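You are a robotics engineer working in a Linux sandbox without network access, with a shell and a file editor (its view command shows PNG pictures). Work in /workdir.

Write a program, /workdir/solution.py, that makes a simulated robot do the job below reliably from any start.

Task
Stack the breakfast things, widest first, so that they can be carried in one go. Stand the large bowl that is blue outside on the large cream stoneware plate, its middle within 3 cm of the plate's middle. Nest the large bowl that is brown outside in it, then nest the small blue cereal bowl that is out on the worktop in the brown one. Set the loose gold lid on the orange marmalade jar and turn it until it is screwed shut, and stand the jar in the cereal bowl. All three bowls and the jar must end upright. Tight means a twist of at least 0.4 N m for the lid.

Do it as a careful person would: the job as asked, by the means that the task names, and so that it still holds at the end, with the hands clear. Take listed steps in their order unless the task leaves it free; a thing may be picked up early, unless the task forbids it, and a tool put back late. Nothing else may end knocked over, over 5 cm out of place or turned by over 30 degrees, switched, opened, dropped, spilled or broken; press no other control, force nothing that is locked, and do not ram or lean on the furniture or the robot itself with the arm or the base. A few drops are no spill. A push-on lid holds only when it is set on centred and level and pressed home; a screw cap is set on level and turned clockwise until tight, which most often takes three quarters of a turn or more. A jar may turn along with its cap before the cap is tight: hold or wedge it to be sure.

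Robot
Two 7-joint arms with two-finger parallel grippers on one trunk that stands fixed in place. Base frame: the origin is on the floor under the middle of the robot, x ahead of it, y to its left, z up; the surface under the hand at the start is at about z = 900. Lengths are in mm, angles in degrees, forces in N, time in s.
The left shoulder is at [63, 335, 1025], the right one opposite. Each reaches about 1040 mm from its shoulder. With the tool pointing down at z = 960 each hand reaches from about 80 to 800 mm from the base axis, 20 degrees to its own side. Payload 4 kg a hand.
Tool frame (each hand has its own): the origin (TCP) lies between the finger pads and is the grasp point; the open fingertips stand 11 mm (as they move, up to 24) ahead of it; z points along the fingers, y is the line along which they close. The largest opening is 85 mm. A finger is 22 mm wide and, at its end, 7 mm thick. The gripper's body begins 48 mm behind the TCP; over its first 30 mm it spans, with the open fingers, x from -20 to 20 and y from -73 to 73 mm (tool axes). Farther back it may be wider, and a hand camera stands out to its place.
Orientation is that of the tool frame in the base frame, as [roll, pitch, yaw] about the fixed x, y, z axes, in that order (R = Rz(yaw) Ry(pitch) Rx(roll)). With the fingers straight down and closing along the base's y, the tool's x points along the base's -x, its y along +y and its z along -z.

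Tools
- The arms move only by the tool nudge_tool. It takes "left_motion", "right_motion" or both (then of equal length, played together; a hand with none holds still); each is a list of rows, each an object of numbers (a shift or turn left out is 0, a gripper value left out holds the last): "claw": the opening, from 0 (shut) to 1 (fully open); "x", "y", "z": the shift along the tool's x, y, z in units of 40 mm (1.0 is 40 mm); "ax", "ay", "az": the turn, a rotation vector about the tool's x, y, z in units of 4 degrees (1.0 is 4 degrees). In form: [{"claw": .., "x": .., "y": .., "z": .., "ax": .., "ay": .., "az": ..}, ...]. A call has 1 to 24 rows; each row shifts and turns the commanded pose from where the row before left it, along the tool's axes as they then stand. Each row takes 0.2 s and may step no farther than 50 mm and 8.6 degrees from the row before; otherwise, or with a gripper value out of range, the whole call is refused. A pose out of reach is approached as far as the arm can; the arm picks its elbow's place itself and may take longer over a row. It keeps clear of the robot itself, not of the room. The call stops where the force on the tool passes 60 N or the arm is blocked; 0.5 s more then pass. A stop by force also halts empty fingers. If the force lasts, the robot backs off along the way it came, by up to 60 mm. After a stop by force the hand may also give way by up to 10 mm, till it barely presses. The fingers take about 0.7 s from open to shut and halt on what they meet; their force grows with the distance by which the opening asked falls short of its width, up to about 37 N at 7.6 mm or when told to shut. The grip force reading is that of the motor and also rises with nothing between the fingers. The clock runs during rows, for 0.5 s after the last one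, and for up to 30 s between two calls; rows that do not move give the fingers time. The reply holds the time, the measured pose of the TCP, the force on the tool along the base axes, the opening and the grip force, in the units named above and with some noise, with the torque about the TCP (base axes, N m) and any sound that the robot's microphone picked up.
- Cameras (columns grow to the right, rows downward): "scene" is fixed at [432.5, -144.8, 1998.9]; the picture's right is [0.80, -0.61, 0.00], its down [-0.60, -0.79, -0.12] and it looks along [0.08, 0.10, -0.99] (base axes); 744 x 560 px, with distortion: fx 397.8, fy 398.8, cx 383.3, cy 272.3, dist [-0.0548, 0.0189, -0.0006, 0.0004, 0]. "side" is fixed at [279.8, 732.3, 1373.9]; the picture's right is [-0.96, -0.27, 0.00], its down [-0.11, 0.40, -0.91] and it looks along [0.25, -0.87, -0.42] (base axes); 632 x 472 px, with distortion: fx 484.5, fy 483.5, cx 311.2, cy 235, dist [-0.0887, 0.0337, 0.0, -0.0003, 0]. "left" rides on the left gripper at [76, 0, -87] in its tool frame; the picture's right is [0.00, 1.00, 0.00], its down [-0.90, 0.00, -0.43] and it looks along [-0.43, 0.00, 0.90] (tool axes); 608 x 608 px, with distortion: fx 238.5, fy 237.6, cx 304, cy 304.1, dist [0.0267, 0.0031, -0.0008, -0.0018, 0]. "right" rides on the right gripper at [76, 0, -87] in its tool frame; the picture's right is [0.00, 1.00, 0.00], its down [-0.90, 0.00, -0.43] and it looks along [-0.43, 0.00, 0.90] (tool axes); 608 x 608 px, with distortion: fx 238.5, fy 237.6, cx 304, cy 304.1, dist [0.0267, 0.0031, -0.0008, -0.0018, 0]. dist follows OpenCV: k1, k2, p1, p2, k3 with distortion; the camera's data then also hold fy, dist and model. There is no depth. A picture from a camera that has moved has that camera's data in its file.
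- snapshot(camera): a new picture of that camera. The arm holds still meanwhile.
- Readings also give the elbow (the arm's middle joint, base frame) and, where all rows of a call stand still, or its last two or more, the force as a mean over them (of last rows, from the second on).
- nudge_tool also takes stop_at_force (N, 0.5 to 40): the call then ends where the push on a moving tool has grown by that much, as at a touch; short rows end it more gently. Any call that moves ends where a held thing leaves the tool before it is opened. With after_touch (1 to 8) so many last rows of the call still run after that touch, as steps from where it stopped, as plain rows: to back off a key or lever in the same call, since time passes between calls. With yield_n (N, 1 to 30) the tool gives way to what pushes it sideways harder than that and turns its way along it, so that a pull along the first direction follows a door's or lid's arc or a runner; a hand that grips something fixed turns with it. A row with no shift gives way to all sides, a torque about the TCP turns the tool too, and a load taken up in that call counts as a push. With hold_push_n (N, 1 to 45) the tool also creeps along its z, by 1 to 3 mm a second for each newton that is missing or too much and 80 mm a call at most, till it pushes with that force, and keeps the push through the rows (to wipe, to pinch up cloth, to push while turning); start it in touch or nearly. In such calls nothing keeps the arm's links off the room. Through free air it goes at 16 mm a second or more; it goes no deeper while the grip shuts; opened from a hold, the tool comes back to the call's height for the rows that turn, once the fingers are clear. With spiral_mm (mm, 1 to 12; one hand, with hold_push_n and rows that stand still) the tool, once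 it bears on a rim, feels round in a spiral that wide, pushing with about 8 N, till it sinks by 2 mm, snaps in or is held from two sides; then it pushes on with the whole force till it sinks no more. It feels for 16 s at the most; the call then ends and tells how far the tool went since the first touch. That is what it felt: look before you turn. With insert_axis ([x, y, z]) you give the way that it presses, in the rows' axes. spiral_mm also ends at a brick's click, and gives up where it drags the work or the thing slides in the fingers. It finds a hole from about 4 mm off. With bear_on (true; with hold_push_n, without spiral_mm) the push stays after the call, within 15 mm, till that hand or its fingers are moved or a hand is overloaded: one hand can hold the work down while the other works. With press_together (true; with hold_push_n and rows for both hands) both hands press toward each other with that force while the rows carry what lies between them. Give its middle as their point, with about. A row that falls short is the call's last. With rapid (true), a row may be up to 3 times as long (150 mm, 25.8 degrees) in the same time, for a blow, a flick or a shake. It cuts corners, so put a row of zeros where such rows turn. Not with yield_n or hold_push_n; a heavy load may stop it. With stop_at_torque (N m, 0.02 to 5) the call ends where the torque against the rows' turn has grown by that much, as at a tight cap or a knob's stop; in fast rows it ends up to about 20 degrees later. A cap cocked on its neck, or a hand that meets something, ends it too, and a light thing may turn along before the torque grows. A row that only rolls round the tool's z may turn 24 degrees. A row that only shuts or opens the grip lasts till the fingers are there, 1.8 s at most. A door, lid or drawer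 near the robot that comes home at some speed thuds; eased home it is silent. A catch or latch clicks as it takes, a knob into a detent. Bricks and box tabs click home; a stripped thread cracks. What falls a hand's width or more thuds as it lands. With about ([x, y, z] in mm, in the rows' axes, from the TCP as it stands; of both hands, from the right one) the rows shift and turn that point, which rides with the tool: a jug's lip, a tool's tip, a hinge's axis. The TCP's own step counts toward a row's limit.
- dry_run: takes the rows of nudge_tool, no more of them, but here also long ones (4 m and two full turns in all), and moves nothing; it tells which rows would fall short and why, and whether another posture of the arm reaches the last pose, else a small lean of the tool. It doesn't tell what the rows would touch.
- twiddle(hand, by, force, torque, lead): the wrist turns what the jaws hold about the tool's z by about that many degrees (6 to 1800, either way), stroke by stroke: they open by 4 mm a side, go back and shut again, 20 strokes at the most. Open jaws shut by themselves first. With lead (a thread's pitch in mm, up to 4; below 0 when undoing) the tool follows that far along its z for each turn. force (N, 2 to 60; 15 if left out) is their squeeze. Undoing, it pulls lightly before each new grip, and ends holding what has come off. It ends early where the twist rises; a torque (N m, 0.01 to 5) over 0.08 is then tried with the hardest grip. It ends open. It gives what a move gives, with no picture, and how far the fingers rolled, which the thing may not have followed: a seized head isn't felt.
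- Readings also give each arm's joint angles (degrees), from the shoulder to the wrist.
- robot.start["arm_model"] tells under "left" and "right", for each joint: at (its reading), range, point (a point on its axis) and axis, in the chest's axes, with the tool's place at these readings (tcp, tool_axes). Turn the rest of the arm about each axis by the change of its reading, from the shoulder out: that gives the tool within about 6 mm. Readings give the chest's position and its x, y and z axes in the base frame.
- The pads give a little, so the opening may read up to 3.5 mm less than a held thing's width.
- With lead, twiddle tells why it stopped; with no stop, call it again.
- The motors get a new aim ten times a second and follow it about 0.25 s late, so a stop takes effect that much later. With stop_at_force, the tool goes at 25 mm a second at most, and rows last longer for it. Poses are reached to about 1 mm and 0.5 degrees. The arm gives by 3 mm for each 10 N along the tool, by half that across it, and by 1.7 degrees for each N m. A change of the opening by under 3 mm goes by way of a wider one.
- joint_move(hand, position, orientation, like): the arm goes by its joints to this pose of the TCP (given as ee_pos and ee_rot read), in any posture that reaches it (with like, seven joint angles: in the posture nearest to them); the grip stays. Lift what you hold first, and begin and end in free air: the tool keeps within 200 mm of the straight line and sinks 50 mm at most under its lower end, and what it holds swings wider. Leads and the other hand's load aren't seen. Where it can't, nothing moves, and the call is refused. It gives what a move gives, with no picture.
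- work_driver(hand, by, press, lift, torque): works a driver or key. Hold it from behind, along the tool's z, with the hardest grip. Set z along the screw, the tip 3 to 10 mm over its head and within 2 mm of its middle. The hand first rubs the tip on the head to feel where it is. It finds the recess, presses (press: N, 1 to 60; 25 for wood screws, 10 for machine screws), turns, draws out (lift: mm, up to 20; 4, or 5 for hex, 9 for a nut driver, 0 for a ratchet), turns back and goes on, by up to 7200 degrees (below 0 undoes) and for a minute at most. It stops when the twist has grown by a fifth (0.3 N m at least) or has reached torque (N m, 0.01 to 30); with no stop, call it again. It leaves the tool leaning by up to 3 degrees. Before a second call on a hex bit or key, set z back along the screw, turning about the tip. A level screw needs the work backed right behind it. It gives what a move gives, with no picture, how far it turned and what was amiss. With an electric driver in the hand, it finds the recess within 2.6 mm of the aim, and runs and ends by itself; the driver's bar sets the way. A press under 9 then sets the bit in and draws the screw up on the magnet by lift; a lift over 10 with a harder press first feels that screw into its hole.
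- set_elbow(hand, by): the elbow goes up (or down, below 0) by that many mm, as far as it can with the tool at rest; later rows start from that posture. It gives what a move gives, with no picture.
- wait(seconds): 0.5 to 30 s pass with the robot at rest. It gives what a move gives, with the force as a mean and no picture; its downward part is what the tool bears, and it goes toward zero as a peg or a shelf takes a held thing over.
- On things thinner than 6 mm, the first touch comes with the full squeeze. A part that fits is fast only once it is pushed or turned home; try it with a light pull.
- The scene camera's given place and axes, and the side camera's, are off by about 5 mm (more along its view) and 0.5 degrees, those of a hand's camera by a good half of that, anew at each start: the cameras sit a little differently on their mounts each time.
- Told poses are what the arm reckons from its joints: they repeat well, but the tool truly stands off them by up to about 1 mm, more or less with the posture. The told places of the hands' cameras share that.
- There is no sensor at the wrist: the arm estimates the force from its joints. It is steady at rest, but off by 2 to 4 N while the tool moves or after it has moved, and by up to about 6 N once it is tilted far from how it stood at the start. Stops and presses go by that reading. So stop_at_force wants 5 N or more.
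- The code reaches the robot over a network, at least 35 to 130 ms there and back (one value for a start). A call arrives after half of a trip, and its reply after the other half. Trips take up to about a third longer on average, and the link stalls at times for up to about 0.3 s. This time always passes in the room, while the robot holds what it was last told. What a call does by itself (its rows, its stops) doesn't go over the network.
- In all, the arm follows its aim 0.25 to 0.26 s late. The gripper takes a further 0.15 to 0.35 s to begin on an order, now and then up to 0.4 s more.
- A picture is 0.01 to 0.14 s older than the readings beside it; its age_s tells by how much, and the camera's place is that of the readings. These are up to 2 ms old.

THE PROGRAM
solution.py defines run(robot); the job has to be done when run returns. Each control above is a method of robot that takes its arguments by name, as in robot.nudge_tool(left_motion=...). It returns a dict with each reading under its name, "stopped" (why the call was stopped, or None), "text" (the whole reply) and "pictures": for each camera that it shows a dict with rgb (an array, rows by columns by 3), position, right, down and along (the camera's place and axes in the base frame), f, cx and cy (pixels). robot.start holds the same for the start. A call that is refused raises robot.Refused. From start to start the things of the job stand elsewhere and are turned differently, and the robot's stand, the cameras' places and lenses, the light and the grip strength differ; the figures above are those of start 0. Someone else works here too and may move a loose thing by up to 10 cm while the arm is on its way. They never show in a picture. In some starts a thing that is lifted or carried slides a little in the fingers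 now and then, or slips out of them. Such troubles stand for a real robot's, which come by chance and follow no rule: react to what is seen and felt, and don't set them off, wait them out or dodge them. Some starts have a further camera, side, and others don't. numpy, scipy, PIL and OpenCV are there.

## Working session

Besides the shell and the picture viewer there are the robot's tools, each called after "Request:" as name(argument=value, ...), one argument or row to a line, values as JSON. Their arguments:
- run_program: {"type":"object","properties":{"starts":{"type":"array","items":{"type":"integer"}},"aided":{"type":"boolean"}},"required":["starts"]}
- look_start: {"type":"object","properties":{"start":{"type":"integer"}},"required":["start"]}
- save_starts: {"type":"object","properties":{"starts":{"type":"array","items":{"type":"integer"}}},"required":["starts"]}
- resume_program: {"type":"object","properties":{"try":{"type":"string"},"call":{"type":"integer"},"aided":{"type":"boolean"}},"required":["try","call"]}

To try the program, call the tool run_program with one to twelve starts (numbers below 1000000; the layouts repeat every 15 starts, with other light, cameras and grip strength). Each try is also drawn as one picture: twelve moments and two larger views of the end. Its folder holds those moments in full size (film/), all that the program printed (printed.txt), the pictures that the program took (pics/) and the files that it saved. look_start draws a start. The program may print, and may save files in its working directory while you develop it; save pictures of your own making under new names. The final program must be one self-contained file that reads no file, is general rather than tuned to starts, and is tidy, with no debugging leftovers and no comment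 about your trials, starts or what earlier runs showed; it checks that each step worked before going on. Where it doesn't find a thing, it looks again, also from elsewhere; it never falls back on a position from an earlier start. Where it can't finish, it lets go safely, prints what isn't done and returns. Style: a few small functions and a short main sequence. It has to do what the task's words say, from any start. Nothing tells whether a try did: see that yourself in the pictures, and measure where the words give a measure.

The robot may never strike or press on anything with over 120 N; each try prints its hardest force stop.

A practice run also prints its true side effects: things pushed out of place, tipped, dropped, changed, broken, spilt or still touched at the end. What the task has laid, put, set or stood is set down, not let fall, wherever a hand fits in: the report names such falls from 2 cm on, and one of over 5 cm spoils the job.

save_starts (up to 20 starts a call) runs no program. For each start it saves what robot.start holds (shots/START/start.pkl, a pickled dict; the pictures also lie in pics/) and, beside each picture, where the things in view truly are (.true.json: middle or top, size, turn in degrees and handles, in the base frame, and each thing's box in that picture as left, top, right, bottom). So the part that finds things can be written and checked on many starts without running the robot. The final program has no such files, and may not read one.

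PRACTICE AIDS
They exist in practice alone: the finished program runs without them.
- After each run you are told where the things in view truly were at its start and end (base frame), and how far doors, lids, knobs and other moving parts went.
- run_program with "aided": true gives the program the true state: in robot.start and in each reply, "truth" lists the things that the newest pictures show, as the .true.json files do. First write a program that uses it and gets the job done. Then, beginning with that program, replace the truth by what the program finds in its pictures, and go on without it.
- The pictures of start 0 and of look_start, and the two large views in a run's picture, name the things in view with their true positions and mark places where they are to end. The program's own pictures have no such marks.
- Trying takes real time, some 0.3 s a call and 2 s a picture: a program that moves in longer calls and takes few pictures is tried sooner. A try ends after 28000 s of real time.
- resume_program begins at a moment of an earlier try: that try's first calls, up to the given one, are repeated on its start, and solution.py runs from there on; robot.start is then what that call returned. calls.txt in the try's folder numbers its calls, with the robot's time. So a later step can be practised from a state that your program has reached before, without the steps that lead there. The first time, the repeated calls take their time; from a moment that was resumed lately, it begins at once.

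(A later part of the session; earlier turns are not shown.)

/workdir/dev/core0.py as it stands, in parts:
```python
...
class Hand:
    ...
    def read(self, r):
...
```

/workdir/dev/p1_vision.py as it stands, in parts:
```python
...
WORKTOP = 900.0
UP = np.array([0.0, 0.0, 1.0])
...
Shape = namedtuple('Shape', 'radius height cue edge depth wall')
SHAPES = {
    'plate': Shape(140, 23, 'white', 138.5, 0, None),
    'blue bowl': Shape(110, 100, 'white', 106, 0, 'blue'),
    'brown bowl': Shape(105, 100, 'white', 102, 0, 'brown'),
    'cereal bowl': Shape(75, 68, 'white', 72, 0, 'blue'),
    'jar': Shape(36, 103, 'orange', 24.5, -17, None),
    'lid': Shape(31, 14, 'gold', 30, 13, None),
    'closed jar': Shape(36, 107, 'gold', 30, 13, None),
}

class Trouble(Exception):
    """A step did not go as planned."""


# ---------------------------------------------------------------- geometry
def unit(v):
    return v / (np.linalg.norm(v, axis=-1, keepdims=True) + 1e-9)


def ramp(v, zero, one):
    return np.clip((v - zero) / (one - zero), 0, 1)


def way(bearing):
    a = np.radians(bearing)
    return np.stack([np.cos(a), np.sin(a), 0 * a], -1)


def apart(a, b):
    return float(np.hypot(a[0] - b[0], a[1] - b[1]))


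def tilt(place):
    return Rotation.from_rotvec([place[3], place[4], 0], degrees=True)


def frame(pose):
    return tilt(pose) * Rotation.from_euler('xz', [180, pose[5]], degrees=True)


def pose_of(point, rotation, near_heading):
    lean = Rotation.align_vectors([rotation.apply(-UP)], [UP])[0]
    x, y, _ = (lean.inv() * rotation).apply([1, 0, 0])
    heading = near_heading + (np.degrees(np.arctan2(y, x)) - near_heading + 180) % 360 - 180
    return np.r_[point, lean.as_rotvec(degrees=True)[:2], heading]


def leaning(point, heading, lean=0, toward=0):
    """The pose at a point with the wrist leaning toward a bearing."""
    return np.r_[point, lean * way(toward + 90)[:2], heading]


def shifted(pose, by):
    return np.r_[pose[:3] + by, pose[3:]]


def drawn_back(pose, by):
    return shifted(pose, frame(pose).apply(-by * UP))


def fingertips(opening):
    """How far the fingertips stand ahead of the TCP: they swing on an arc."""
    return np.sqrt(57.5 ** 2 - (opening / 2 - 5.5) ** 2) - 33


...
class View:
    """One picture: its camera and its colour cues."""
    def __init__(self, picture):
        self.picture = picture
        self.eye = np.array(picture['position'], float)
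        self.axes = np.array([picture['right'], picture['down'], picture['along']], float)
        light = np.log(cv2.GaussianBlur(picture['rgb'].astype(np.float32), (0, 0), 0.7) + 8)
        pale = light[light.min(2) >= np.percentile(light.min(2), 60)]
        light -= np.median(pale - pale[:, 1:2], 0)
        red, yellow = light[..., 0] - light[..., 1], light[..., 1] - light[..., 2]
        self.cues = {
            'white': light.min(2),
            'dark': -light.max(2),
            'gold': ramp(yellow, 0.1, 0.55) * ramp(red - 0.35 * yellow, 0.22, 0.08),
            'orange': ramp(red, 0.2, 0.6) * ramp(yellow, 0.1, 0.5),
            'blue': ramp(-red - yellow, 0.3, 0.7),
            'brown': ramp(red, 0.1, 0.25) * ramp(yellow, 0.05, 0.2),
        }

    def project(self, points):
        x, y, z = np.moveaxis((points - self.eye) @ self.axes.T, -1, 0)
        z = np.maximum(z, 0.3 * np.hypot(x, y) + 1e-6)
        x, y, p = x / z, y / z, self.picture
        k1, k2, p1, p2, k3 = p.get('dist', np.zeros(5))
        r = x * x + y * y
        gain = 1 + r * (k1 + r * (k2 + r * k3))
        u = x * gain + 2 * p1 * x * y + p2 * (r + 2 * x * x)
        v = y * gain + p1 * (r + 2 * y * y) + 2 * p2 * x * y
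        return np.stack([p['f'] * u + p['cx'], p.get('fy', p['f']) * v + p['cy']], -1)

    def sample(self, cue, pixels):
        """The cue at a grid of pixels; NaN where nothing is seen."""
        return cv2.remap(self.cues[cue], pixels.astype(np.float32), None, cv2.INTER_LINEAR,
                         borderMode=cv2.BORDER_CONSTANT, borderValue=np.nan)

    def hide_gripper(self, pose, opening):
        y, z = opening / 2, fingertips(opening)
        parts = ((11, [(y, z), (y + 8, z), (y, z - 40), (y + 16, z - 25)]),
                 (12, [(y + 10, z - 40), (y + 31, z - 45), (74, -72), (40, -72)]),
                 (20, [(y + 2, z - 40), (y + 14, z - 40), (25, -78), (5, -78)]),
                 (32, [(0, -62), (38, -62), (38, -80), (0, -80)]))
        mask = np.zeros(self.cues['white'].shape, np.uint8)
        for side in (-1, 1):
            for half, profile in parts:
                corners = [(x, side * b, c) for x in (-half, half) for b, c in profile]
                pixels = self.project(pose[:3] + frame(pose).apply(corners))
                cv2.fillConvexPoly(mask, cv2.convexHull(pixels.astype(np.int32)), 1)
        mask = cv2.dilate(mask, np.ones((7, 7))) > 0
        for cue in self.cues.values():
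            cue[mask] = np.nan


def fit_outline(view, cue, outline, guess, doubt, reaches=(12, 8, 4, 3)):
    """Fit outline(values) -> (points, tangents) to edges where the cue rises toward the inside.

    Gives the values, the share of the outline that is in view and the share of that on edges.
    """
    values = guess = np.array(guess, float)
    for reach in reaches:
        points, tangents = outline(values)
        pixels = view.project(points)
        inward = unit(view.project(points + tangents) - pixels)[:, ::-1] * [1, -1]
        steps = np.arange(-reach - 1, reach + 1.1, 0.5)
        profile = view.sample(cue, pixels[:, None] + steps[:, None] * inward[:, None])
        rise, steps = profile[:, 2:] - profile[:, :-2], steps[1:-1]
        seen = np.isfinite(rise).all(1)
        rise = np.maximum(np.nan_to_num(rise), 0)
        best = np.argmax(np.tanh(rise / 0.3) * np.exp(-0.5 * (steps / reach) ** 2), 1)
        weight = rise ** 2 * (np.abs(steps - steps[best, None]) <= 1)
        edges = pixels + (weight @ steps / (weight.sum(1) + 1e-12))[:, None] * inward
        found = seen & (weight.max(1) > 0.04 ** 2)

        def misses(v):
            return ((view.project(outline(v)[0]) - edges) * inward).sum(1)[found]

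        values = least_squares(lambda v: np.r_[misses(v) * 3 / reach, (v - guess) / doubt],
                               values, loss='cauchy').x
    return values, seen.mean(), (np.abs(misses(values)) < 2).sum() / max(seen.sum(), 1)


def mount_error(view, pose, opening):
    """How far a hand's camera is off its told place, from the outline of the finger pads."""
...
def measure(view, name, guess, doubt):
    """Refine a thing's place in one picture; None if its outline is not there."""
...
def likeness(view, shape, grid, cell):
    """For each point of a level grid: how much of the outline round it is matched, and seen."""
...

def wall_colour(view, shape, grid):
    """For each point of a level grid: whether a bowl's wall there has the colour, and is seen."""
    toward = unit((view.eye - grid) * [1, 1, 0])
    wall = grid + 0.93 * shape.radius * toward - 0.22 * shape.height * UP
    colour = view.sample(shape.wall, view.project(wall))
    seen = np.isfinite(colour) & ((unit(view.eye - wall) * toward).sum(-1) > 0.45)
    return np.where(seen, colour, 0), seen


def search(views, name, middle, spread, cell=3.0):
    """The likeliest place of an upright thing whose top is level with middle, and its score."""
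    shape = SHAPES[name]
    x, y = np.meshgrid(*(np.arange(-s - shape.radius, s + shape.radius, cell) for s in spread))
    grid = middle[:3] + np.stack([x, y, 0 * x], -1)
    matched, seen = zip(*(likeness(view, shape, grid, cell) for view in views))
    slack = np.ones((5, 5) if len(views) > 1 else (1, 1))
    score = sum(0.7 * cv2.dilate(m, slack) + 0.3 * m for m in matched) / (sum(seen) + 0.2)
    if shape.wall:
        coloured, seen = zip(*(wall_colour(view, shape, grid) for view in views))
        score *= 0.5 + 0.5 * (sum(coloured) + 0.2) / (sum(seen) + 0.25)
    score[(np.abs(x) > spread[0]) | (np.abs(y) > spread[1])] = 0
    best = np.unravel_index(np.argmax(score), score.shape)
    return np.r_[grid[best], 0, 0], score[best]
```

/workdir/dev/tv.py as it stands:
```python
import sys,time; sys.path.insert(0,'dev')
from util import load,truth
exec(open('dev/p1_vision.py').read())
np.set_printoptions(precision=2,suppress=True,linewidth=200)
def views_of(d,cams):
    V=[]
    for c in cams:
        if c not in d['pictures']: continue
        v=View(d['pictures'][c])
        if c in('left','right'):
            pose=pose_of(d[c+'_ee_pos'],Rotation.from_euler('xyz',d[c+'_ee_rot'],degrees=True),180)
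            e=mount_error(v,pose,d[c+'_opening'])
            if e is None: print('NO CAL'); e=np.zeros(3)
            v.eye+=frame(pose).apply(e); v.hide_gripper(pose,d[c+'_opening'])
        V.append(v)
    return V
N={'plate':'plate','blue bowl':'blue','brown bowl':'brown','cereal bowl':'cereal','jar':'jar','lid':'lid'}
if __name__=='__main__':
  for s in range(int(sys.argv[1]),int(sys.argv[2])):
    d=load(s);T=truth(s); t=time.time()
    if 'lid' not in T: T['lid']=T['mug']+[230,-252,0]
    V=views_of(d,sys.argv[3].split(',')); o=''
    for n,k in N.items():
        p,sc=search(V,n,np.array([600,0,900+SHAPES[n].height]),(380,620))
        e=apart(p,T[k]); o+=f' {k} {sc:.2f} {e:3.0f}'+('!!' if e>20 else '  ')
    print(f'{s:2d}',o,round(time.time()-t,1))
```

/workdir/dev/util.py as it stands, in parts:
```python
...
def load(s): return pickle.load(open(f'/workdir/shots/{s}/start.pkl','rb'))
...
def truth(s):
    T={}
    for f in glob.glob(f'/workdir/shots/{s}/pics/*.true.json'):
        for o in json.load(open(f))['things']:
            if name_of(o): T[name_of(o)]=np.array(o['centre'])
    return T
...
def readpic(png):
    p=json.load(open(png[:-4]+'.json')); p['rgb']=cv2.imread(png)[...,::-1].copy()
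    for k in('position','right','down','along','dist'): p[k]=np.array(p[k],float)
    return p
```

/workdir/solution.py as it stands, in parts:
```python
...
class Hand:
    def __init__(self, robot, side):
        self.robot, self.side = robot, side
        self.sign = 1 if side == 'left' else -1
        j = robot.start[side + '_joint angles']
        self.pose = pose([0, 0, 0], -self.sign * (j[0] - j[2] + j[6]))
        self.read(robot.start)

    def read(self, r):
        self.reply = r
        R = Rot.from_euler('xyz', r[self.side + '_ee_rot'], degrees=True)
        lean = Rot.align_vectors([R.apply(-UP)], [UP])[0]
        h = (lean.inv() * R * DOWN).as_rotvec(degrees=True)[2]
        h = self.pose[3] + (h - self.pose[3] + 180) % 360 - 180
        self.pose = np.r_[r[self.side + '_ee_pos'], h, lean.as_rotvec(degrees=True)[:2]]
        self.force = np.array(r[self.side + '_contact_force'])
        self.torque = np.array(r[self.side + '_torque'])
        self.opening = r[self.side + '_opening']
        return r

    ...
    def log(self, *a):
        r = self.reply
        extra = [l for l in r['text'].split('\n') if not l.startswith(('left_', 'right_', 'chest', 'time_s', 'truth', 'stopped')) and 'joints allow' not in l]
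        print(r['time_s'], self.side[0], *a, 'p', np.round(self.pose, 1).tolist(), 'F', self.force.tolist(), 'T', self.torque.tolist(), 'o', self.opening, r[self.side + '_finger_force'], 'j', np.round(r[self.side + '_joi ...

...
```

```bash
cd /workdir && python3 - <<'EOF'
s=open('dev/p1_vision.py').read()
s=s.replace("""            'orange': ramp(red, 0.2, 0.6) * ramp(yellow, 0.1, 0.5),
""","""            'orange': ramp(red, 0.2, 0.55) * ramp(yellow - 0.4 * red, 0, 0.25),
""")
s=s.replace("""        }

    def project""","""        }
        bright = ramp(light[..., 0] - np.percentile(light[..., 0], 70), -0.2, 0.1)
        self.cues['marmalade'] = ramp(self.cues['orange'], 0, 0.5) * bright

    def project""")
s=s.replace('''def wall_colour(''','''def filling(view, grid, cell):
    """Like likeness, for the jar: its glass hardly shows, so go by the patch of marmalade."""
    cue = view.sample('marmalade', view.project(grid - HEADSPACE * UP))
    seen = np.isfinite(cue).astype(np.float32)

    def mean(values, radius):
        disc = cv2.getStructuringElement(cv2.MORPH_ELLIPSE, (2 * int(radius / cell) + 1,) * 2)
        return cv2.filter2D(np.nan_to_num(values), -1, disc / disc.sum())

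    return 1.4 * (mean(cue, 30) - mean(cue, 66)), mean(seen, 30)


def wall_colour(''')
s=s.replace("""    matched, seen = zip(*(likeness(view, shape, grid, cell) for view in views))
""","""    matched, seen = zip(*(filling(view, grid, cell) if name == 'jar'
                          else likeness(view, shape, grid, cell) for view in views))
""")
s=s.replace("score *= 0.5 + 0.5 * (sum(coloured) + 0.2) / (sum(seen) + 0.25)","score *= 0.3 + 0.7 * (sum(coloured) + 0.12) / (sum(seen) + 0.2)")
s=s.replace("""}


class Trouble""","""}
HEADSPACE = 35  # from the jar's mouth down to the marmalade


class Trouble""")
open('dev/p1_vision.py','w').write(s)
EOF
python3 dev/tv.py 0 20 scene,left,right | awk '{print $1,$5,$6,$7,$8,$9,$10,$14,$15,$16}' | paste - -
cat > tmp/t.py <<'EOF'
import sys; sys.path.insert(0,'dev')
from tv import *
from util import readpic
E={n:[] for n in N}
for s in range(20):
    d=load(s);T=truth(s)
    for c,v in zip(('left','right'),views_of(d,('left','right'))):
        for n in ('plate','blue bowl' if c=='left' else 'brown bowl'):
            g=np.r_[T[N[n]][:2],900+SHAPES[n].height,0,0]
            p=measure(v,n,g,[10,10,10,.1,.1])
            if p is None: print('none',s,c,n)
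            else: E[n].append((p-g)[:3])
for n in E:
    if E[n]: print(n,np.mean(E[n],0),np.std(E[n],0))
d=load(0); ERR={}
for c in('left','right'):
    pose=pose_of(d[c+'_ee_pos'],Rotation.from_euler('xyz',d[c+'_ee_rot'],degrees=True),180)
    v=View(d['pictures'][c]); ERR[c]=(mount_error(v,pose,85.2),frame(pose).inv().apply(v.eye-pose[:3]),frame(pose).inv().apply(v.axes))
def hv(f,o):
    v=View(readpic(f)); e,c,ax=ERR['left' if 'left' in f else 'right']
    R=Rotation.from_matrix(v.axes.T@ax); pose=pose_of(v.eye-R.apply(c),R,0)
    v.eye+=R.apply(e); v.hide_gripper(pose,o); return v
for f,o,n,g in (('006_start0/pics/029_left',85,'jar',(630,-10,1003)),('006_start0/pics/034_left',55,'jar',(629,-10,1032)),('006_start0/pics/049_left',85,'jar',(454,188,1003)),('006_start0/pics/044_left',85,'jar',(454,188,1003)),('006_start0/pics/047_left',85,'jar',(454,188,1003)),
   ('006_start0/pics/053_left',85,'lid',(630,130,914)),('006_start0/pics/072_left',61,'lid',(455,187,1044)),('006_start0/pics/044_left',85,'lid',(630,130,914)),('006_start0/pics/034_left',55,'lid',(630,130,914)),
   ('003_start0/pics/005_left',40,'blue bowl',(420,170,1000)),('003_start0/pics/018_left',0,'blue bowl',(457,124,1000)),('003_start0/pics/036_right',40,'brown bowl',(420,-380,1000)),('003_start0/pics/039_right',40,'brown bowl',(420,-380,1000)),('003_start0/pics/050_right',6,'brown bowl',(420,-380,1029)),('003_start0/pics/056_right',6,'blue bowl',(457,124,1000)),('003_start0/pics/066_right',18,'brown bowl',(457,124,1022)),('003_start0/pics/070_left',40,'cereal bowl',(821,100,968)),('003_start0/pics/072_left',40,'cereal bowl',(821,100,968)),('003_start0/pics/083_left',10,'cereal bowl',(823,99,991)),('003_start0/pics/088_left',10,'brown bowl',(457,124,1022)),('003_start0/pics/097_left',18,'cereal bowl',(450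,125,998))):
    v=hv('runs/'+f+'.png',o); g=np.r_[g,0,0.]
    q,sc=search([v],n,g,(130,130),2.)
    p=measure(v,n,q,[10,10,10,4,4] if 'bowl' in n else [10,10,10,.1,.1]); p2=measure(v,n,q,[10,10,.05,.05,.05])
    print(f[-9:],n,'search',(q-g)[:2],round(sc,2),'free',None if p is None else p-g,'fixed',None if p2 is None else (p2-g)[:2])
EOF
python3 tmp/t.py
```

```text
0 blue 0.77 1 brown 0.67 2 jar 0.75 14	1 blue 0.64 1 brown 0.78 5 jar 0.83 5
2 blue 0.71 4 brown 0.71 4 jar 0.78 10	3 blue 0.66 1 brown 0.67 8 jar 0.64 12
4 blue 0.73 1 brown 0.75 2 jar 0.78 8	5 blue 0.56 4 brown 0.76 5 jar 0.71 9
6 blue 0.64 4 brown 0.57 3 jar 0.72 11	7 blue 0.68 8 brown 0.69 7 jar 0.75 3
8 blue 0.70 1 brown 0.71 2 jar 0.69 6	9 blue 0.56 6 brown 0.68 8 jar 0.60 9
10 blue 0.61 2 brown 0.66 3 jar 0.55 12	11 blue 0.68 1 brown 0.75 3 jar 0.78 8
12 blue 0.69 3 brown 0.73 5 jar 0.52 12	13 blue 0.68 5 brown 0.82 5 jar 0.76 2
14 blue 0.68 2 brown 0.78 6 jar 0.66 5	15 blue 0.65 4 brown 0.54 6 jar 0.74 6
16 blue 0.77 4 brown 0.75 4 jar 0.73 4	17 blue 0.75 2 brown 0.80 4 jar 0.86 1
18 blue 0.69 3 brown 0.73 3 jar 0.78 6	19 blue 0.76 1 brown 0.78 3 jar 0.78 10
plate [-1.77  0.34  4.24] [1.22 2.14 1.05]
blue bowl [-3.01 -2.1   7.38] [1.36 0.99 0.71]
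brown bowl [-1.93  3.76  4.71] [0.97 1.11 1.48]
/029_left jar search [ 2. -2.] 0.67 free [ 1.84 -0.13 -6.31 -0.   -0.  ] fixed [ 1.85 -0.13]
/034_left jar search [-2. -2.] 0.73 free [ 2.47 -0.02 -4.62 -0.    0.04] fixed [ 2.47 -0.03]
/049_left jar search [ 0. -2.] 0.63 free [ 1.4  -1.55 -4.08  0.    0.  ] fixed [ 1.39 -1.55]
/044_left jar search [2. 0.] 0.71 free [ -0.98  -2.87 -12.53   0.03  -0.05] fixed None
/047_left jar search [0. 0.] 0.68 free [  2.25  -4.45 -13.9    0.04   0.02] fixed None
/053_left lid search [5. 1.] 0.82 free [ 1.61 -0.48 -1.93  0.01 -0.01] fixed [ 2.33 -0.16]
/072_left lid search [3. 3.] 0.7 free [ 0.47 -0.84 -3.19  0.03  0.01] fixed [ 0.45 -0.76]
/044_left lid search [-1.  3.] 0.81 free [ 2.65 -0.75 -4.44  0.   -0.02] fixed [ 2.16 -0.45]
/034_left lid search [ 3. -3.] 0.75 free [ 1.65  1.24 -3.43 -0.    0.  ] fixed [ 1.74 -1.16]
/005_left blue bowl search [2. 2.] 0.38 free [-0.18  4.    4.9   0.42 -0.21] fixed [1.66 3.19]
/018_left blue bowl search [2. 0.] 0.57 free [-0.72  3.76  2.27  0.29  0.08] fixed [2.61 1.93]
036_right brown bowl search [-1.  3.] 0.38 free [-2.38  1.07  2.35  0.7  -0.38] fixed [-2.14  1.52]
039_right brown bowl search [-1.  3.] 0.35 free [-2.24  1.    1.89  0.51 -0.39] fixed [-1.45  1.46]
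050_right brown bowl search [-7.  1.] 0.3 free [-1.08  0.73  0.81  3.16 -5.38] fixed None
056_right blue bowl search [-2.  0.] 0.26 free None fixed None
066_right brown bowl search [-1.  3.] 0.48 free [-2.9  -0.29  2.44  1.46 -1.27] fixed [-2.02  0.19]
/070_left cereal bowl search [-1.  1.] 0.55 free [-1.54  3.67  4.83  0.99 -0.18] fixed [-1.09  3.57]
/072_left cereal bowl search [ 3. -1.] 0.63 free [-0.86  3.21  3.03  0.37 -0.58] fixed [-0.94  3.42]
/083_left cereal bowl search [ 7. -1.] 0.66 free [ 0.35  2.72  1.45  0.3  -2.4 ] fixed [2.02 2.07]
/088_left brown bowl search [1. 1.] 0.33 free None fixed None
/097_left cereal bowl search [1. 1.] 0.57 free [-2.62  4.08  4.77  0.17 -2.12] fixed [1.02 1.87]
```

```bash
cd /workdir && python3 - <<'EOF'
s=open('dev/p1_vision.py').read()
s=s.replace("Shape(140, 23, 'white', 138.5","Shape(140, 24, 'white', 139.6").replace("'white', 106, 0","'white', 108.5, 0").replace("'white', 102, 0","'white', 103.5, 0").replace("'white', 72, 0","'white', 73.5, 0").replace("24.5, -17","23.8, -17").replace("'gold', 30, 13","'gold', 29.4, 13")
a=s.index("    def hide_gripper"); b=s.index("def fit_outline")
s=s[:a]+'''    def hide(self, points):
        """Leave out what lies behind the hull of these points."""
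        mask = np.zeros(self.cues['white'].shape, np.uint8)
        cv2.fillConvexPoly(mask, cv2.convexHull(self.project(points).astype(np.int32)), 1)
        mask = cv2.dilate(mask, np.ones((7, 7))) > 0
        for cue in self.cues.values():
            cue[mask] = np.nan

    def hide_gripper(self, pose, opening):
        y, z = opening / 2, fingertips(opening)
        parts = ((11, [(y, z), (y + 8, z), (y, z - 40), (y + 16, z - 25)]),
                 (12, [(y + 10, z - 40), (y + 31, z - 45), (74, -72), (40, -72)]),
                 (20, [(y + 2, z - 40), (y + 14, z - 40), (25, -78), (5, -78)]),
                 (32, [(0, -62), (38, -62), (38, -80), (0, -80)]))
        for side in (-1, 1):
            for half, profile in parts:
                corners = [(x, side * b, c) for x in (-half, half) for b, c in profile]
                self.hide(pose[:3] + frame(pose).apply(corners))


'''+s[b:]
open('dev/p1_vision.py','w').write(s)
EOF
cat > dev/p2_task.py <<'EOF'

# ---------------------------------------------------------------- hands

class Hand:
    """One arm with its gripper and camera."""

    WRIST, REACH, OPEN = 309.5, 720, 85

    def __init__(self, robot, side):
        self.robot, self.side = robot, side
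        self.sign = 1 if side == 'left' else -1
        self.shoulder = np.array([63, 335 * self.sign, 1025])
        joints = robot.start[side + '_joint angles']
        self.pose = leaning(np.zeros(3), -self.sign * (joints[0] - joints[2] + joints[6]))
        self.mount = None
        self.read(robot.start)

    def read(self, reply):
        rotation = Rotation.from_euler('xyz', reply[self.side + '_ee_rot'], degrees=True)
        self.pose = pose_of(reply[self.side + '_ee_pos'], rotation, self.pose[5])
        self.opening = reply[self.side + '_opening']
        self.twist = reply[self.side + '_torque'][2]
        return reply

    def view(self, reply=None):
        reply = self.read(reply or self.robot.snapshot(camera=self.side))
        view = View(reply['pictures'][self.side])
        if self.mount is None and self.opening > 30:
            self.mount = mount_error(view, self.pose, self.opening)
        if self.mount is not None:
            view.eye += frame(self.pose).apply(self.mount)
        view.hide_gripper(self.pose, self.opening)
        return view

    def play(self, rows, **options):
        """Run rows; gives why they were stopped, or None."""
        reply = self.robot.nudge_tool(**{self.side + '_motion': rows}, **options)
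        return self.read(reply)['stopped']

    def rows_to(self, goal, shares):
        poses = [self.pose + (goal - self.pose) * share for share in shares]
        steps = [np.r_[frame(a).inv().apply(b[:3] - a[:3]) / 40,
                       (frame(a).inv() * frame(b)).as_rotvec(degrees=True) / 4]
                 for a, b in zip(poses, poses[1:])]
        return [dict(zip(('x', 'y', 'z', 'ax', 'ay', 'az'), step.tolist())) for step in steps]

    def move(self, goal, speed=240, opening=None):
        """Go straight to a pose through free air, starting and ending softly."""
        change = goal - self.pose
        count = np.pi / 2 * max(np.linalg.norm(change[:3]) / (0.2 * speed),
                                np.linalg.norm(change[3:]) / 8.2, 1)
        legs = int(np.ceil(count / 24))
        shares = (1 - np.cos(np.linspace(0, np.pi, int(np.ceil(count / legs)) + 1))) / 2
        for leg in range(legs - 1, -1, -1):
            rows = self.rows_to(goal - change * leg / legs, shares)
            if opening is not None:
                rows[0]['claw'] = opening / self.OPEN
            stopped = self.play(rows)
            if stopped or np.abs(goal - change * leg / legs - self.pose).max() > 8:
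                raise Trouble(f'the {self.side} hand did not get there ({stopped or "no reach"})')

    def feel(self, goal, force=6):
        """Creep toward a pose until something is touched; gives the distance that is left."""
        count = np.clip(np.linalg.norm((goal - self.pose)[:3]) // 4.5, 1, 23)
        self.play(self.rows_to(goal, np.linspace(0, 1, int(count) + 2)), stop_at_force=force)
        return np.linalg.norm((goal - self.pose)[:3])

    def grip(self, opening):
        self.play([{'claw': min(opening / self.OPEN, 1)}])

    def overreach(self, pose):
        """The level shift toward the shoulder that brings a pose within reach."""
        wrist = drawn_back(pose, self.WRIST)[:3] - self.shoulder
        room = np.sqrt(max(self.REACH ** 2 - wrist[2] ** 2, 0))
        return -unit(wrist * [1, 1, 0]) * max(np.hypot(*wrist[:2]) - room, 0)

    def raised(self, pose, height):
        """The pose lifted to at least this height, and drawn in as far as the reach demands."""
        pose = shifted(pose, max(height - pose[2], 0) * UP)
        return shifted(pose, self.overreach(pose))

    def travel(self, goal, opening=None):
        """Go to a pose over the top of everything on the worktop."""
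        if apart(self.pose, goal) > 20 or np.abs(goal - self.pose)[3:].max() > 10:
            if self.pose[2] < OVERHEAD - 5:
                self.move(self.raised(self.pose, OVERHEAD))
            if goal[2] < OVERHEAD - 5:
                self.move(self.raised(goal, OVERHEAD), opening=opening)
        self.move(goal, opening=opening)

    def stand_by(self, ahead=360, aside=370):
        point = [ahead, aside * self.sign, WORKTOP + 320]
        self.travel(leaning(point, 65 * self.sign, 13, 155 * self.sign))


# ---------------------------------------------------------------- the things on the worktop

OVERHEAD = WORKTOP + 185  # an empty hand clears everything at this height


class Scene:
    """The robot, and where the things of the job were last seen."""

    def __init__(self, robot):
        self.robot = robot
        self.hands = [Hand(robot, 'left'), Hand(robot, 'right')]
        self.places = {}
        self.vacated = []
        views = [hand.view(robot.start) for hand in self.hands]
        views.append(View(robot.start['pictures']['scene']))
        for name in SHAPES:
            if name != 'closed jar':
                self.spot(views, name, [0])

    def spot(self, views, name, levels):
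        """Search the whole worktop for a thing that stands this much above it."""
        tops = (np.array([600, 0, WORKTOP + SHAPES[name].height + level]) for level in levels)
        place, score = max((search(views, name, top, (380, 640)) for top in tops),
                           key=lambda found: found[1] - 0.002 * found[0][2])
        if score > 0.4:
            self.places[name] = place
        return score > 0.4

    def find(self, name):
        """Look for a thing afresh, from other places too if it does not show."""
        for ahead, aside in ((360, 370), (480, 220), (300, 480)):
            for hand in self.hands:
                if hand.opening > 80 or hand.pose[2] > OVERHEAD - 10:
                    hand.stand_by(ahead, aside)
            views = [hand.view() for hand in self.hands if hand.pose[2] > OVERHEAD]
            views.append(View(self.robot.snapshot(camera='scene')['pictures']['scene']))
            if self.spot(views, name, [0, 15, 30, 45]):
                return
        raise Trouble(f'the {name} is nowhere to be seen')

    def place(self, name):
        if name not in self.places:
            self.find(name)
        return self.places[name]

    def hand_for(self, name):
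        return min(self.hands, key=lambda hand: apart(hand.shoulder, self.place(name)))

    def recheck(self, view, name, spread=130):
        """Measure a thing near its last place in a close picture; False if it is not there."""
        last = self.places[name]
        doubt = [10, 10, 4, 3, 3] if SHAPES[name].wall else [10, 10, 2, 0.5, 0.5]
        guess, score = search([view], name, last, (spread, spread), 2.0)
        place = measure(view, name, guess, doubt) if score > 0.2 else None
        if place is None:
            place = measure(view, name, last, doubt)
        if place is None and name == 'jar' and score > 0.4 and apart(guess, last) > 5:
            place = guess
        if place is not None:
            self.places[name] = place
        return place is not None

    def gap(self, point, ignore):
        """How far a point is from the nearest known thing."""
        return min(apart(point, place) - SHAPES[name].radius
                   for name, place in self.places.items() if name not in ignore)

    def hurdle(self, name, start, end):
        """The highest known top that a thing passes over on a straight way."""
        line = np.linspace(start[:2], end[:2], 40)
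        return max([WORKTOP] + [
            place[2] for other, place in self.places.items() if other != name
            and np.hypot(*(line - place[:2]).T).min() < SHAPES[name].radius + SHAPES[other].radius + 10])


# ---------------------------------------------------------------- picking up and setting down

# lean: of the wrist; out, above: the TCP from the middle of the thing's top; opening: before the
# grip; width: the openings that mean a hold; hover: from where the last look is taken.
Grip = namedtuple('Grip', 'lean out above opening width hover')
GRIPS = {
    'blue bowl': Grip(13, 107, 0, 42, (1.5, 14), 55),
    'brown bowl': Grip(12, 102, 2, 42, (1.5, 14), 55),
    'cereal bowl': Grip(18, 73, 3, 42, (1.5, 16), 50),
    'jar': Grip(25, 5, 4, 85, (48, 74), 62),
    'lid': Grip(0, 0, 7, 85, (56, 65), 45),
    'closed jar': Grip(25, 5, 1, 85, (56, 74), 55),
}
# How far a thing's top stands above the top of what it is set in.
SEATS = {'blue bowl': 84, 'brown bowl': 22, 'cereal bowl': -24, 'closed jar': 54, 'lid': 6}


def grasp_pose(hand, name, place, bearing):
    """Bowls are pinched by the rim on the given side; jar and lid are taken across the middle."""
    grip = GRIPS[name]
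    heading = bearing - hand.sign * (180 if 'jar' in name else 90)
    point = place[:3] + tilt(place).apply(grip.out * way(bearing) + grip.above * UP)
    for lean in range(grip.lean, grip.lean + 30, 2):
        pose = leaning(point, heading, lean, bearing) + np.r_[0, 0, 0, place[3:], 0]
        if not (hand.overreach(pose).any() or hand.overreach(drawn_back(pose, grip.hover)).any()):
            return pose
    raise Trouble(f'the {name} is out of reach')


def free_bearing(scene, hand, name, attempt):
    """The side to take a thing from: toward the robot, and clear of its neighbours."""
    place, reach = scene.places[name], SHAPES[name].radius + 35
    liked = 155 + (0, 25, -25, 45, -45)[attempt % 5]

    def cost(bearing):
        sides = (90, -90) if 'jar' in name else (0, 180) if name == 'lid' else (0,)
        ignore = [other for other, at in scene.places.items() if apart(at, place) < 30]
        gap = min(scene.gap(place[:3] + reach * way(hand.sign * bearing + side), ignore + ['plate'])
                  for side in sides)
        return abs(bearing - liked) + 3 * max(35 - gap, 0)

    return hand.sign * min(range(105, 210, 5), key=cost)


def pick_up(scene, hand, name, attempt):
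    """Close the fingers on a thing, following it if it has been moved meanwhile."""
    grip, aim = GRIPS[name], None
    for _ in range(8):
        place = scene.place(name)
        if aim is not None and apart(aim, place) < 8:
            break
        aim, bearing = place, free_bearing(scene, hand, name, attempt)
        hand.travel(drawn_back(grasp_pose(hand, name, aim, bearing), grip.hover), grip.opening)
        if not scene.recheck(hand.view(), name):
            hand.move(hand.raised(hand.pose, hand.pose[2] + 120))
            if not scene.recheck(hand.view(), name):
                del scene.places[name]
            aim = None
    else:
        raise Trouble(f'no steady sight of the {name}')
    pose = grasp_pose(hand, name, place, bearing)
    hand.move(drawn_back(pose, 28 if name != 'lid' else 14), 120)
    if hand.feel(pose, 8) > 3 and hand.feel(pose, 8) > 3:
        raise Trouble(f'the fingers met something beside the {name}')
    hand.grip(0)
    check_hold(hand, name)


def check_hold(hand, name):
    least, most = GRIPS[name].width
    if not least < hand.opening < most:
        raise Trouble(f'the {name} is not in the fingers')


def ridden(place, before, after):
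    """Where a held thing is once the hand has gone from one pose to another."""
    turn = frame(after) * frame(before).inv()
    axis = Rotation.align_vectors([(turn * tilt(place)).apply(UP)], [UP])[0]
    return np.r_[after[:3] + turn.apply(place[:3] - before[:3]), axis.as_rotvec(degrees=True)[:2]]


def pose_to_bring(hand, place, goal):
    """The pose of the hand that takes a held thing from its place to the goal."""
    turn = tilt(goal) * tilt(place).inv()
    point = goal[:3] + turn.apply(hand.pose[:3] - place[:3])
    return pose_of(point, turn * frame(hand.pose), hand.pose[5])


def carry(scene, hand, name, pose, speed=150):
    before = hand.pose
    hand.move(pose, speed)
    check_hold(hand, name)
    scene.places[name] = ridden(scene.places[name], before, hand.pose)


def look_at_load(scene, hand, name):
    """Measure how a thing sits in the fingers; gives the picture of all else."""
    view, shape = hand.view(), SHAPES[name]
    place = measure(view, name, scene.places[name], [6, 6, 6, 3, 3] if shape.wall else [6, 6, 6, 0.5, 0.5])
    if place is not None:
        scene.places[name] = place
    place = scene.places[name]
    view.hide(place[:3] + tilt(place).apply((shape.edge + 3) * way(np.arange(0, 360, 6))))
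    return view


def bring_over(scene, hand, name, goal):
    """Lift a thing just clear of what is in its way and take it to above the goal."""
    place = scene.places[name]
    top = scene.hurdle(name, place, goal) + SHAPES[name].height + 20
    carry(scene, hand, name, shifted(hand.pose, 15 * UP), 40)
    look_at_load(scene, hand, name)
    for over in (place, goal):
        pose = pose_to_bring(hand, scene.places[name], np.r_[over[:2], top, 0, 0])
        if np.abs(pose - hand.pose).max() > 6:
            carry(scene, hand, name, hand.raised(pose, 0))


def lower(scene, hand, name, goal, slack):
    """Set a held thing down at the goal by touch; Trouble if it stays over slack above it."""
    for height in (18, 12):
        pose = pose_to_bring(hand, scene.places[name], shifted(goal, height * UP))
        if apart(pose, hand.pose) > 4 and hand.pose[2] > pose[2] + 20:
            carry(scene, hand, name, hand.raised(pose, hand.pose[2]))
        carry(scene, hand, name, pose, 100)
        if height > 12:
            look_at_load(scene, hand, name)
    before, beyond = hand.pose, shifted(hand.pose, -22 * UP)
    for force in (6, 9):
        short = hand.feel(beyond, force) - 10
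        if short < 3:
            break
    scene.places[name] = ridden(scene.places[name], before, hand.pose)
    return short < slack


def let_go(hand, name):
    hand.grip(hand.opening + 11 if SHAPES[name].wall else hand.OPEN)
    hand.move(drawn_back(hand.pose, GRIPS[name].hover + 10), 100)


def withdraw(scene, hand):
    """After trouble: set down whatever is held, open the fingers and go up."""
    hand.grip(hand.opening + 15)
    hand.move(hand.raised(hand.pose, max(OVERHEAD, hand.pose[2] + 20)), 120)


def persist(scene, name, step, *arguments):
    """Run a step on a thing; after trouble, find the thing anew and try again."""
    for attempt in range(5):
        hand = scene.hand_for(name)
        try:
            return step(scene, hand, name, attempt, *arguments)
        except Trouble as trouble:
            print(f'{name}: {trouble}')
            withdraw(scene, hand)
            scene.places.pop(name, None)
    raise Trouble(f'gave up on the {name}')


# ---------------------------------------------------------------- the steps

def seat_of(scene, hand, name, base):
    """Where a thing is let go. The small bowl is tipped a little, to leave room for the finger."""
    seat = np.r_[scene.places[base][:3] + SEATS[name] * UP, 0, 0]
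    if name == 'cereal bowl':
        side = unit((hand.pose[:3] - scene.places[name][:3]) * [1, 1, 0])
        seat += np.r_[3 * UP - 7 * side, 6 * np.cross(side, UP)[:2]]
    return seat


def stack(scene, hand, name, attempt, base):
    """Stand a thing in the middle of another."""
    scene.place(base)
    for other in scene.hands:
        if other is not hand and other.pose[1] * other.sign < 350:
            other.stand_by()
    pick_up(scene, hand, name, attempt)
    bring_over(scene, hand, name, scene.places[base])
    view = look_at_load(scene, hand, name)
    place = measure(view, base, scene.places[base], [4, 4, 0.3, 0.2, 0.2])
    if place is not None:
        scene.places[base] = place
    lower(scene, hand, name, seat_of(scene, hand, name, base), 12)
    let_go(hand, name)
    if not scene.recheck(hand.view(), name, 20):
        raise Trouble('it is not where it was set down')
    place = scene.places[name]
    if apart(place, scene.places[base]) > 15 or np.hypot(*place[3:]) > 6:
        raise Trouble('it stands askew')


def work_spot(scene, hand):
    """A place for the jar where a large bowl stood, with room round it for both hands."""
    middle = min(scene.vacated, key=lambda place: apart(place, hand.shoulder))
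    liked = middle[:3] + [45, 10 * hand.sign, 0]
    spots = [middle[:3] + out * way(bearing) for out in (0, 25, 50) for bearing in range(0, 360, 20)]
    spot = min(spots, key=lambda s: apart(s, liked) + 3 * max(100 - scene.gap(s, ['jar']), 0))
    return np.r_[spot[:2], WORKTOP + SHAPES['jar'].height, 0, 0]


def bring_forward(scene, hand, name, attempt):
    """Move the jar to where both hands can get at it."""
    hand = scene.hand_for('lid')
    pick_up(scene, hand, name, attempt)
    spot = work_spot(scene, hand)
    bring_over(scene, hand, name, spot)
    lower(scene, hand, name, spot, 12)
    let_go(hand, name)
    if not scene.recheck(hand.view(), name, 20):
        raise Trouble('it is not where it was set down')


def over_jar(scene, heading):
    """The upright pose with the camera straight above the jar."""
    return leaning(np.r_[scene.places['jar'][:2], WORKTOP + 195] - 76 * way(heading), heading)


def steady_jar(scene, holder, watcher):
    """Take the jar round its body from the side, while the other hand watches from above."""
    watcher.travel(over_jar(scene, -70 * watcher.sign))
    heading = 25 * watcher.sign

    def hold():
        point = np.r_[scene.places['jar'][:2], WORKTOP + 48] - 4 * way(heading)
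        return leaning(point, heading, 76, heading + 180)

    holder.travel(leaning([300, 50 * holder.sign, WORKTOP + 300], heading), holder.OPEN)
    holder.move(shifted(drawn_back(hold(), 70), 160 * UP))
    holder.move(drawn_back(hold(), 70), 150)
    if not scene.recheck(watcher.view(), 'jar'):
        raise Trouble('the jar has gone')
    holder.move(drawn_back(hold(), 45), 100)
    if holder.feel(hold(), 8) > 4 and holder.feel(hold(), 8) > 4:
        raise Trouble('the fingers met something beside the jar')
    holder.grip(0)
    if not 66 < holder.opening < 76:
        raise Trouble('the jar is not in the fingers')


def set_lid_on(scene, hand, name, attempt):
    pick_up(scene, hand, name, attempt)
    carry(scene, hand, name, hand.raised(hand.pose, WORKTOP + 195))
    carry(scene, hand, name, over_jar(scene, 25 * hand.sign + 45))
    if not scene.recheck(look_at_load(scene, hand, name), 'jar', 20):
        raise Trouble('the jar is not seen')
    if not lower(scene, hand, name, seat_of(scene, hand, name, 'jar'), 4):
        raise Trouble('it did not go on')


def screw_lid(scene, hand, holder):
    start = hand.pose[5]
    for _ in range(8):
        if hand.play([{'az': 1.5, 'z': 0.05 / 40}] * 15, stop_at_torque=0.7):
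            break
        hand.grip(hand.opening + 12)
        hand.play([{'az': (hand.pose[5] - start) / 20}] * 5)
        hand.grip(0)
    for _ in range(6):
        hand.play([{'az': 0.25}, {}, {}])
        print('PROOF', hand.pose[5], hand.twist, holder.read(scene.robot.last) and holder.twist)
        if hand.twist > 0.9:
            break
    hand.grip(hand.OPEN)
    scene.places['closed jar'] = np.r_[scene.places.pop('jar')[:2], WORKTOP + SHAPES['closed jar'].height, 0, 0]
    del scene.places['lid']


def close_jar(scene):
    persist(scene, 'jar', bring_forward)
    hand = scene.hand_for('lid')
    holder, = (other for other in scene.hands if other is not hand)
    steady_jar(scene, holder, hand)
    persist(scene, 'lid', set_lid_on)
    screw_lid(scene, hand, holder)
    hand.move(hand.raised(hand.pose, OVERHEAD))
    holder.grip(holder.OPEN)
    holder.move(drawn_back(holder.pose, 80), 100)
    holder.move(shifted(holder.pose, [0, 60 * holder.sign, 170]))
    holder.stand_by()


def run(robot):
    scene = Scene(robot)
    try:
        scene.vacated = [scene.place('blue bowl'), scene.place('brown bowl')]
        persist(scene, 'blue bowl', stack, 'plate')
        persist(scene, 'brown bowl', stack, 'blue bowl')
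        persist(scene, 'cereal bowl', stack, 'brown bowl')
        close_jar(scene)
        persist(scene, 'closed jar', stack, 'cereal bowl')
    except Trouble as trouble:
        print('Not done:', trouble)
EOF
cat > dev/p3_debug.py <<'EOF'


# DEBUG
import pickle
np.set_printoptions(precision=1, suppress=True, linewidth=200)
TRUE = {}
def _name(o):
    if 'centre' not in o: return None
    n = o['name']
    if n == 'serving bowl': return 'blue bowl' if max(o['size']) > 215 else 'brown bowl'
    return {'large stoneware plate': 'plate', 'orange marmalade jar': 'jar'}.get(n, n)
class Spy:
    def __init__(s, robot):
        s.r = robot; s.start = robot.start; s.Refused = robot.Refused; s.n = 0; s.log = []; s.note(robot.start)
    def note(s, r):
        s.last = r
        t = r.get('truth') or []
        if r.get('pictures'):
            for o in t:
                if _name(o) in SHAPES: TRUE[_name(o)] = o
            s.log.append(dict({k: v for k, v in r.items() if k not in ('pictures', 'text')}, call=s.n, cams=list(r['pictures']), eyes=[np.array(p['position']) for p in r['pictures'].values()]))
            pickle.dump(s.log, open('log.pkl', 'wb'))
    def __getattr__(s, f):
        def call(**kw):
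            r = getattr(s.r, f)(**kw); s.n += 1; s.note(r)
            if f == 'snapshot': print(f'#{s.n} snap', kw['camera']); return r
            h = kw.get('hand') or ('left' if 'left_motion' in kw else 'right')
            extra = [l for l in r['text'].split('\n') if not l.startswith(('left_', 'right_', 'chest', 'time_s', 'truth', 'stopped')) and 'joints allow' not in l]
            import sys
            fr = sys._getframe(1); names = []
            while fr and len(names) < 4: names.append(fr.f_code.co_name); fr = fr.f_back
            st = r['stopped'] or ''
            if 'changed by as much' in st: st = 'TOUCH'
            print(f'#{s.n}', r['time_s'], h[0], '<'.join(names[1:3]), np.array(r[h + '_ee_pos']), 'F', np.array(r[h + '_contact_force']), 'Tz', r[h + '_torque'][2], 'o', r[h + '_opening'], r[h + '_finger_force'], 'j', np.round(r[h + '_joint angles']).astype(int).tolist(), st[:300], ' '.join(extra)[:300])
            return r
        return call
_measure, _search, _run = measure, search, run
def _true(name):
    o = TRUE.get('lid' if name == 'closed jar' else name)
    if not o: return ''
    return f"TRUE {o['centre']} top {o['centre'][2] + (7 if name == 'closed jar' else SHAPES[name].height / 2)} tilt {o['tilt']} yaw {o['yaw']}"
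def measure(view, name, guess, doubt, *a, **k):
    p = _measure(view, name, guess, doubt, *a, **k)
    print('    M', name, np.array(guess), '->', p, _true(name)); return p
def search(views, name, *a, **k):
    p, sc = _search(views, name, *a, **k)
    print('    S', name, len(views), p[:3], round(float(sc), 2)); return p, sc
def run(robot):
    _run(Spy(robot))
EOF
cat > dev/build.sh <<'EOF'
#!/bin/bash
cd /workdir
if [ "$1" = final ]; then cat dev/p1_vision.py dev/p2_task.py > solution.py; else cat dev/p1_vision.py dev/p2_task.py dev/p3_debug.py $1 > solution.py; fi
python3 -c "import ast;ast.parse(open('solution.py').read())"; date
EOF
chmod +x dev/build.sh
cat > dev/fake.py <<'EOF'
# kinematic stand-in to catch plain coding errors before a real try
import sys; sys.path.insert(0,'dev')
from util import load,truth
src=open('dev/p1_vision.py').read()+open('dev/p2_task.py').read()
exec(src)
class Fake:
    class Refused(Exception): pass
    def __init__(s,n): s.start=load(n); s.st=dict(s.start); s.t=0; s.calls=0; s.pics=0; s.turned=0
    def snapshot(s,camera): s.pics+=1; return s.st
    def nudge_tool(s,**kw):
        s.calls+=1; s.st['stopped']=None
        for h in('left','right'):
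            rows=kw.get(h+'_motion')
            if not rows: continue
            assert len(rows)<=24
            p=np.array(s.st[h+'_ee_pos']);R=Rotation.from_euler('xyz',s.st[h+'_ee_rot'],degrees=True)
            for r in rows:
                d=np.array([r.get(k,0) for k in'xyz'])*40; a=np.array([r.get('a'+k,0) for k in'xyz'])*4
                assert np.linalg.norm(d)<=50 and (np.linalg.norm(a)<=8.6 or (not d.any() and not a[:2].any() and abs(a[2])<=24)),(d,a)
                p=p+R.apply(d);R=R*Rotation.from_rotvec(a,degrees=True); s.t+=.2
                w=np.linalg.norm(p-309.5*R.apply(UP)-[63,335 if h=='left' else -335,1025])
                if not 270<w<728: print('REACH',h,p,w)
                if 'claw' in r:
                    o=r['claw']*85; z=R.apply(UP)[2]; s.t+=.6*(len(rows)==1)
                    if o==0: o=71 if z>-.5 else 61 if z<-.995 or abs(R.apply([0,1,0])[2])<.05 else 6
                    s.st[h+'_opening']=o; s.st[h+'_finger_force']=36*(r['claw']==0)
                if 'stop_at_torque' in kw:
                    s.turned+=a[2]
                    if s.turned>260: s.st['stopped']='the torque grew'; s.st[h+'_torque']=[0,0,s.st[h+'_torque'][2]]; break
                elif s.turned>260 and 0<a[2]<3: s.st[h+'_torque']=[0,0,s.st[h+'_torque'][2]+a[2]*.25]; o='left' if h=='right' else 'right'; s.st[o+'_torque']=[0,0,-s.st[h+'_torque'][2]]
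            s.st[h+'_ee_pos']=p;s.st[h+'_ee_rot']=R.as_euler('xyz',degrees=True)
        s.t+=.6; s.last=s.st
        return s.st
_s=search
def search(views,name,middle,*a,**k): return _s(views,name,middle,*a,**k) if len(views)>1 and a[0][0]>300 else (np.r_[middle[:3],0,0],.8)
def measure(view,name,guess,*a,**k): return np.array(guess)
for n in map(int,sys.argv[1:]):
    f=Fake(n); run(f); print(n,'time',round(f.t),'calls',f.calls,'pics',f.pics)
EOF
python3 dev/fake.py 0 3 13; dev/build.sh
```

```text
PROOF -14.999999999999943 0.25 -0.25
PROOF -15.999999999999972 0.5 -0.5
PROOF -16.99999999999997 0.75 -0.75
PROOF -17.99999999999997 1.0 -1.0
0 time 218 calls 112 pics 28
PROOF -14.999999999999943 0.25 -0.25
PROOF -15.999999999999943 0.5 -0.5
PROOF -16.999999999999943 0.75 -0.75
PROOF -17.999999999999915 1.0 -1.0
3 time 220 calls 112 pics 28
PROOF -14.999999999999943 0.25 -0.25
PROOF -15.999999999999972 0.5 -0.5
PROOF -16.99999999999997 0.75 -0.75
PROOF -17.99999999999997 1.0 -1.0
13 time 217 calls 111 pics 28
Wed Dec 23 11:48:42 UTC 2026
```

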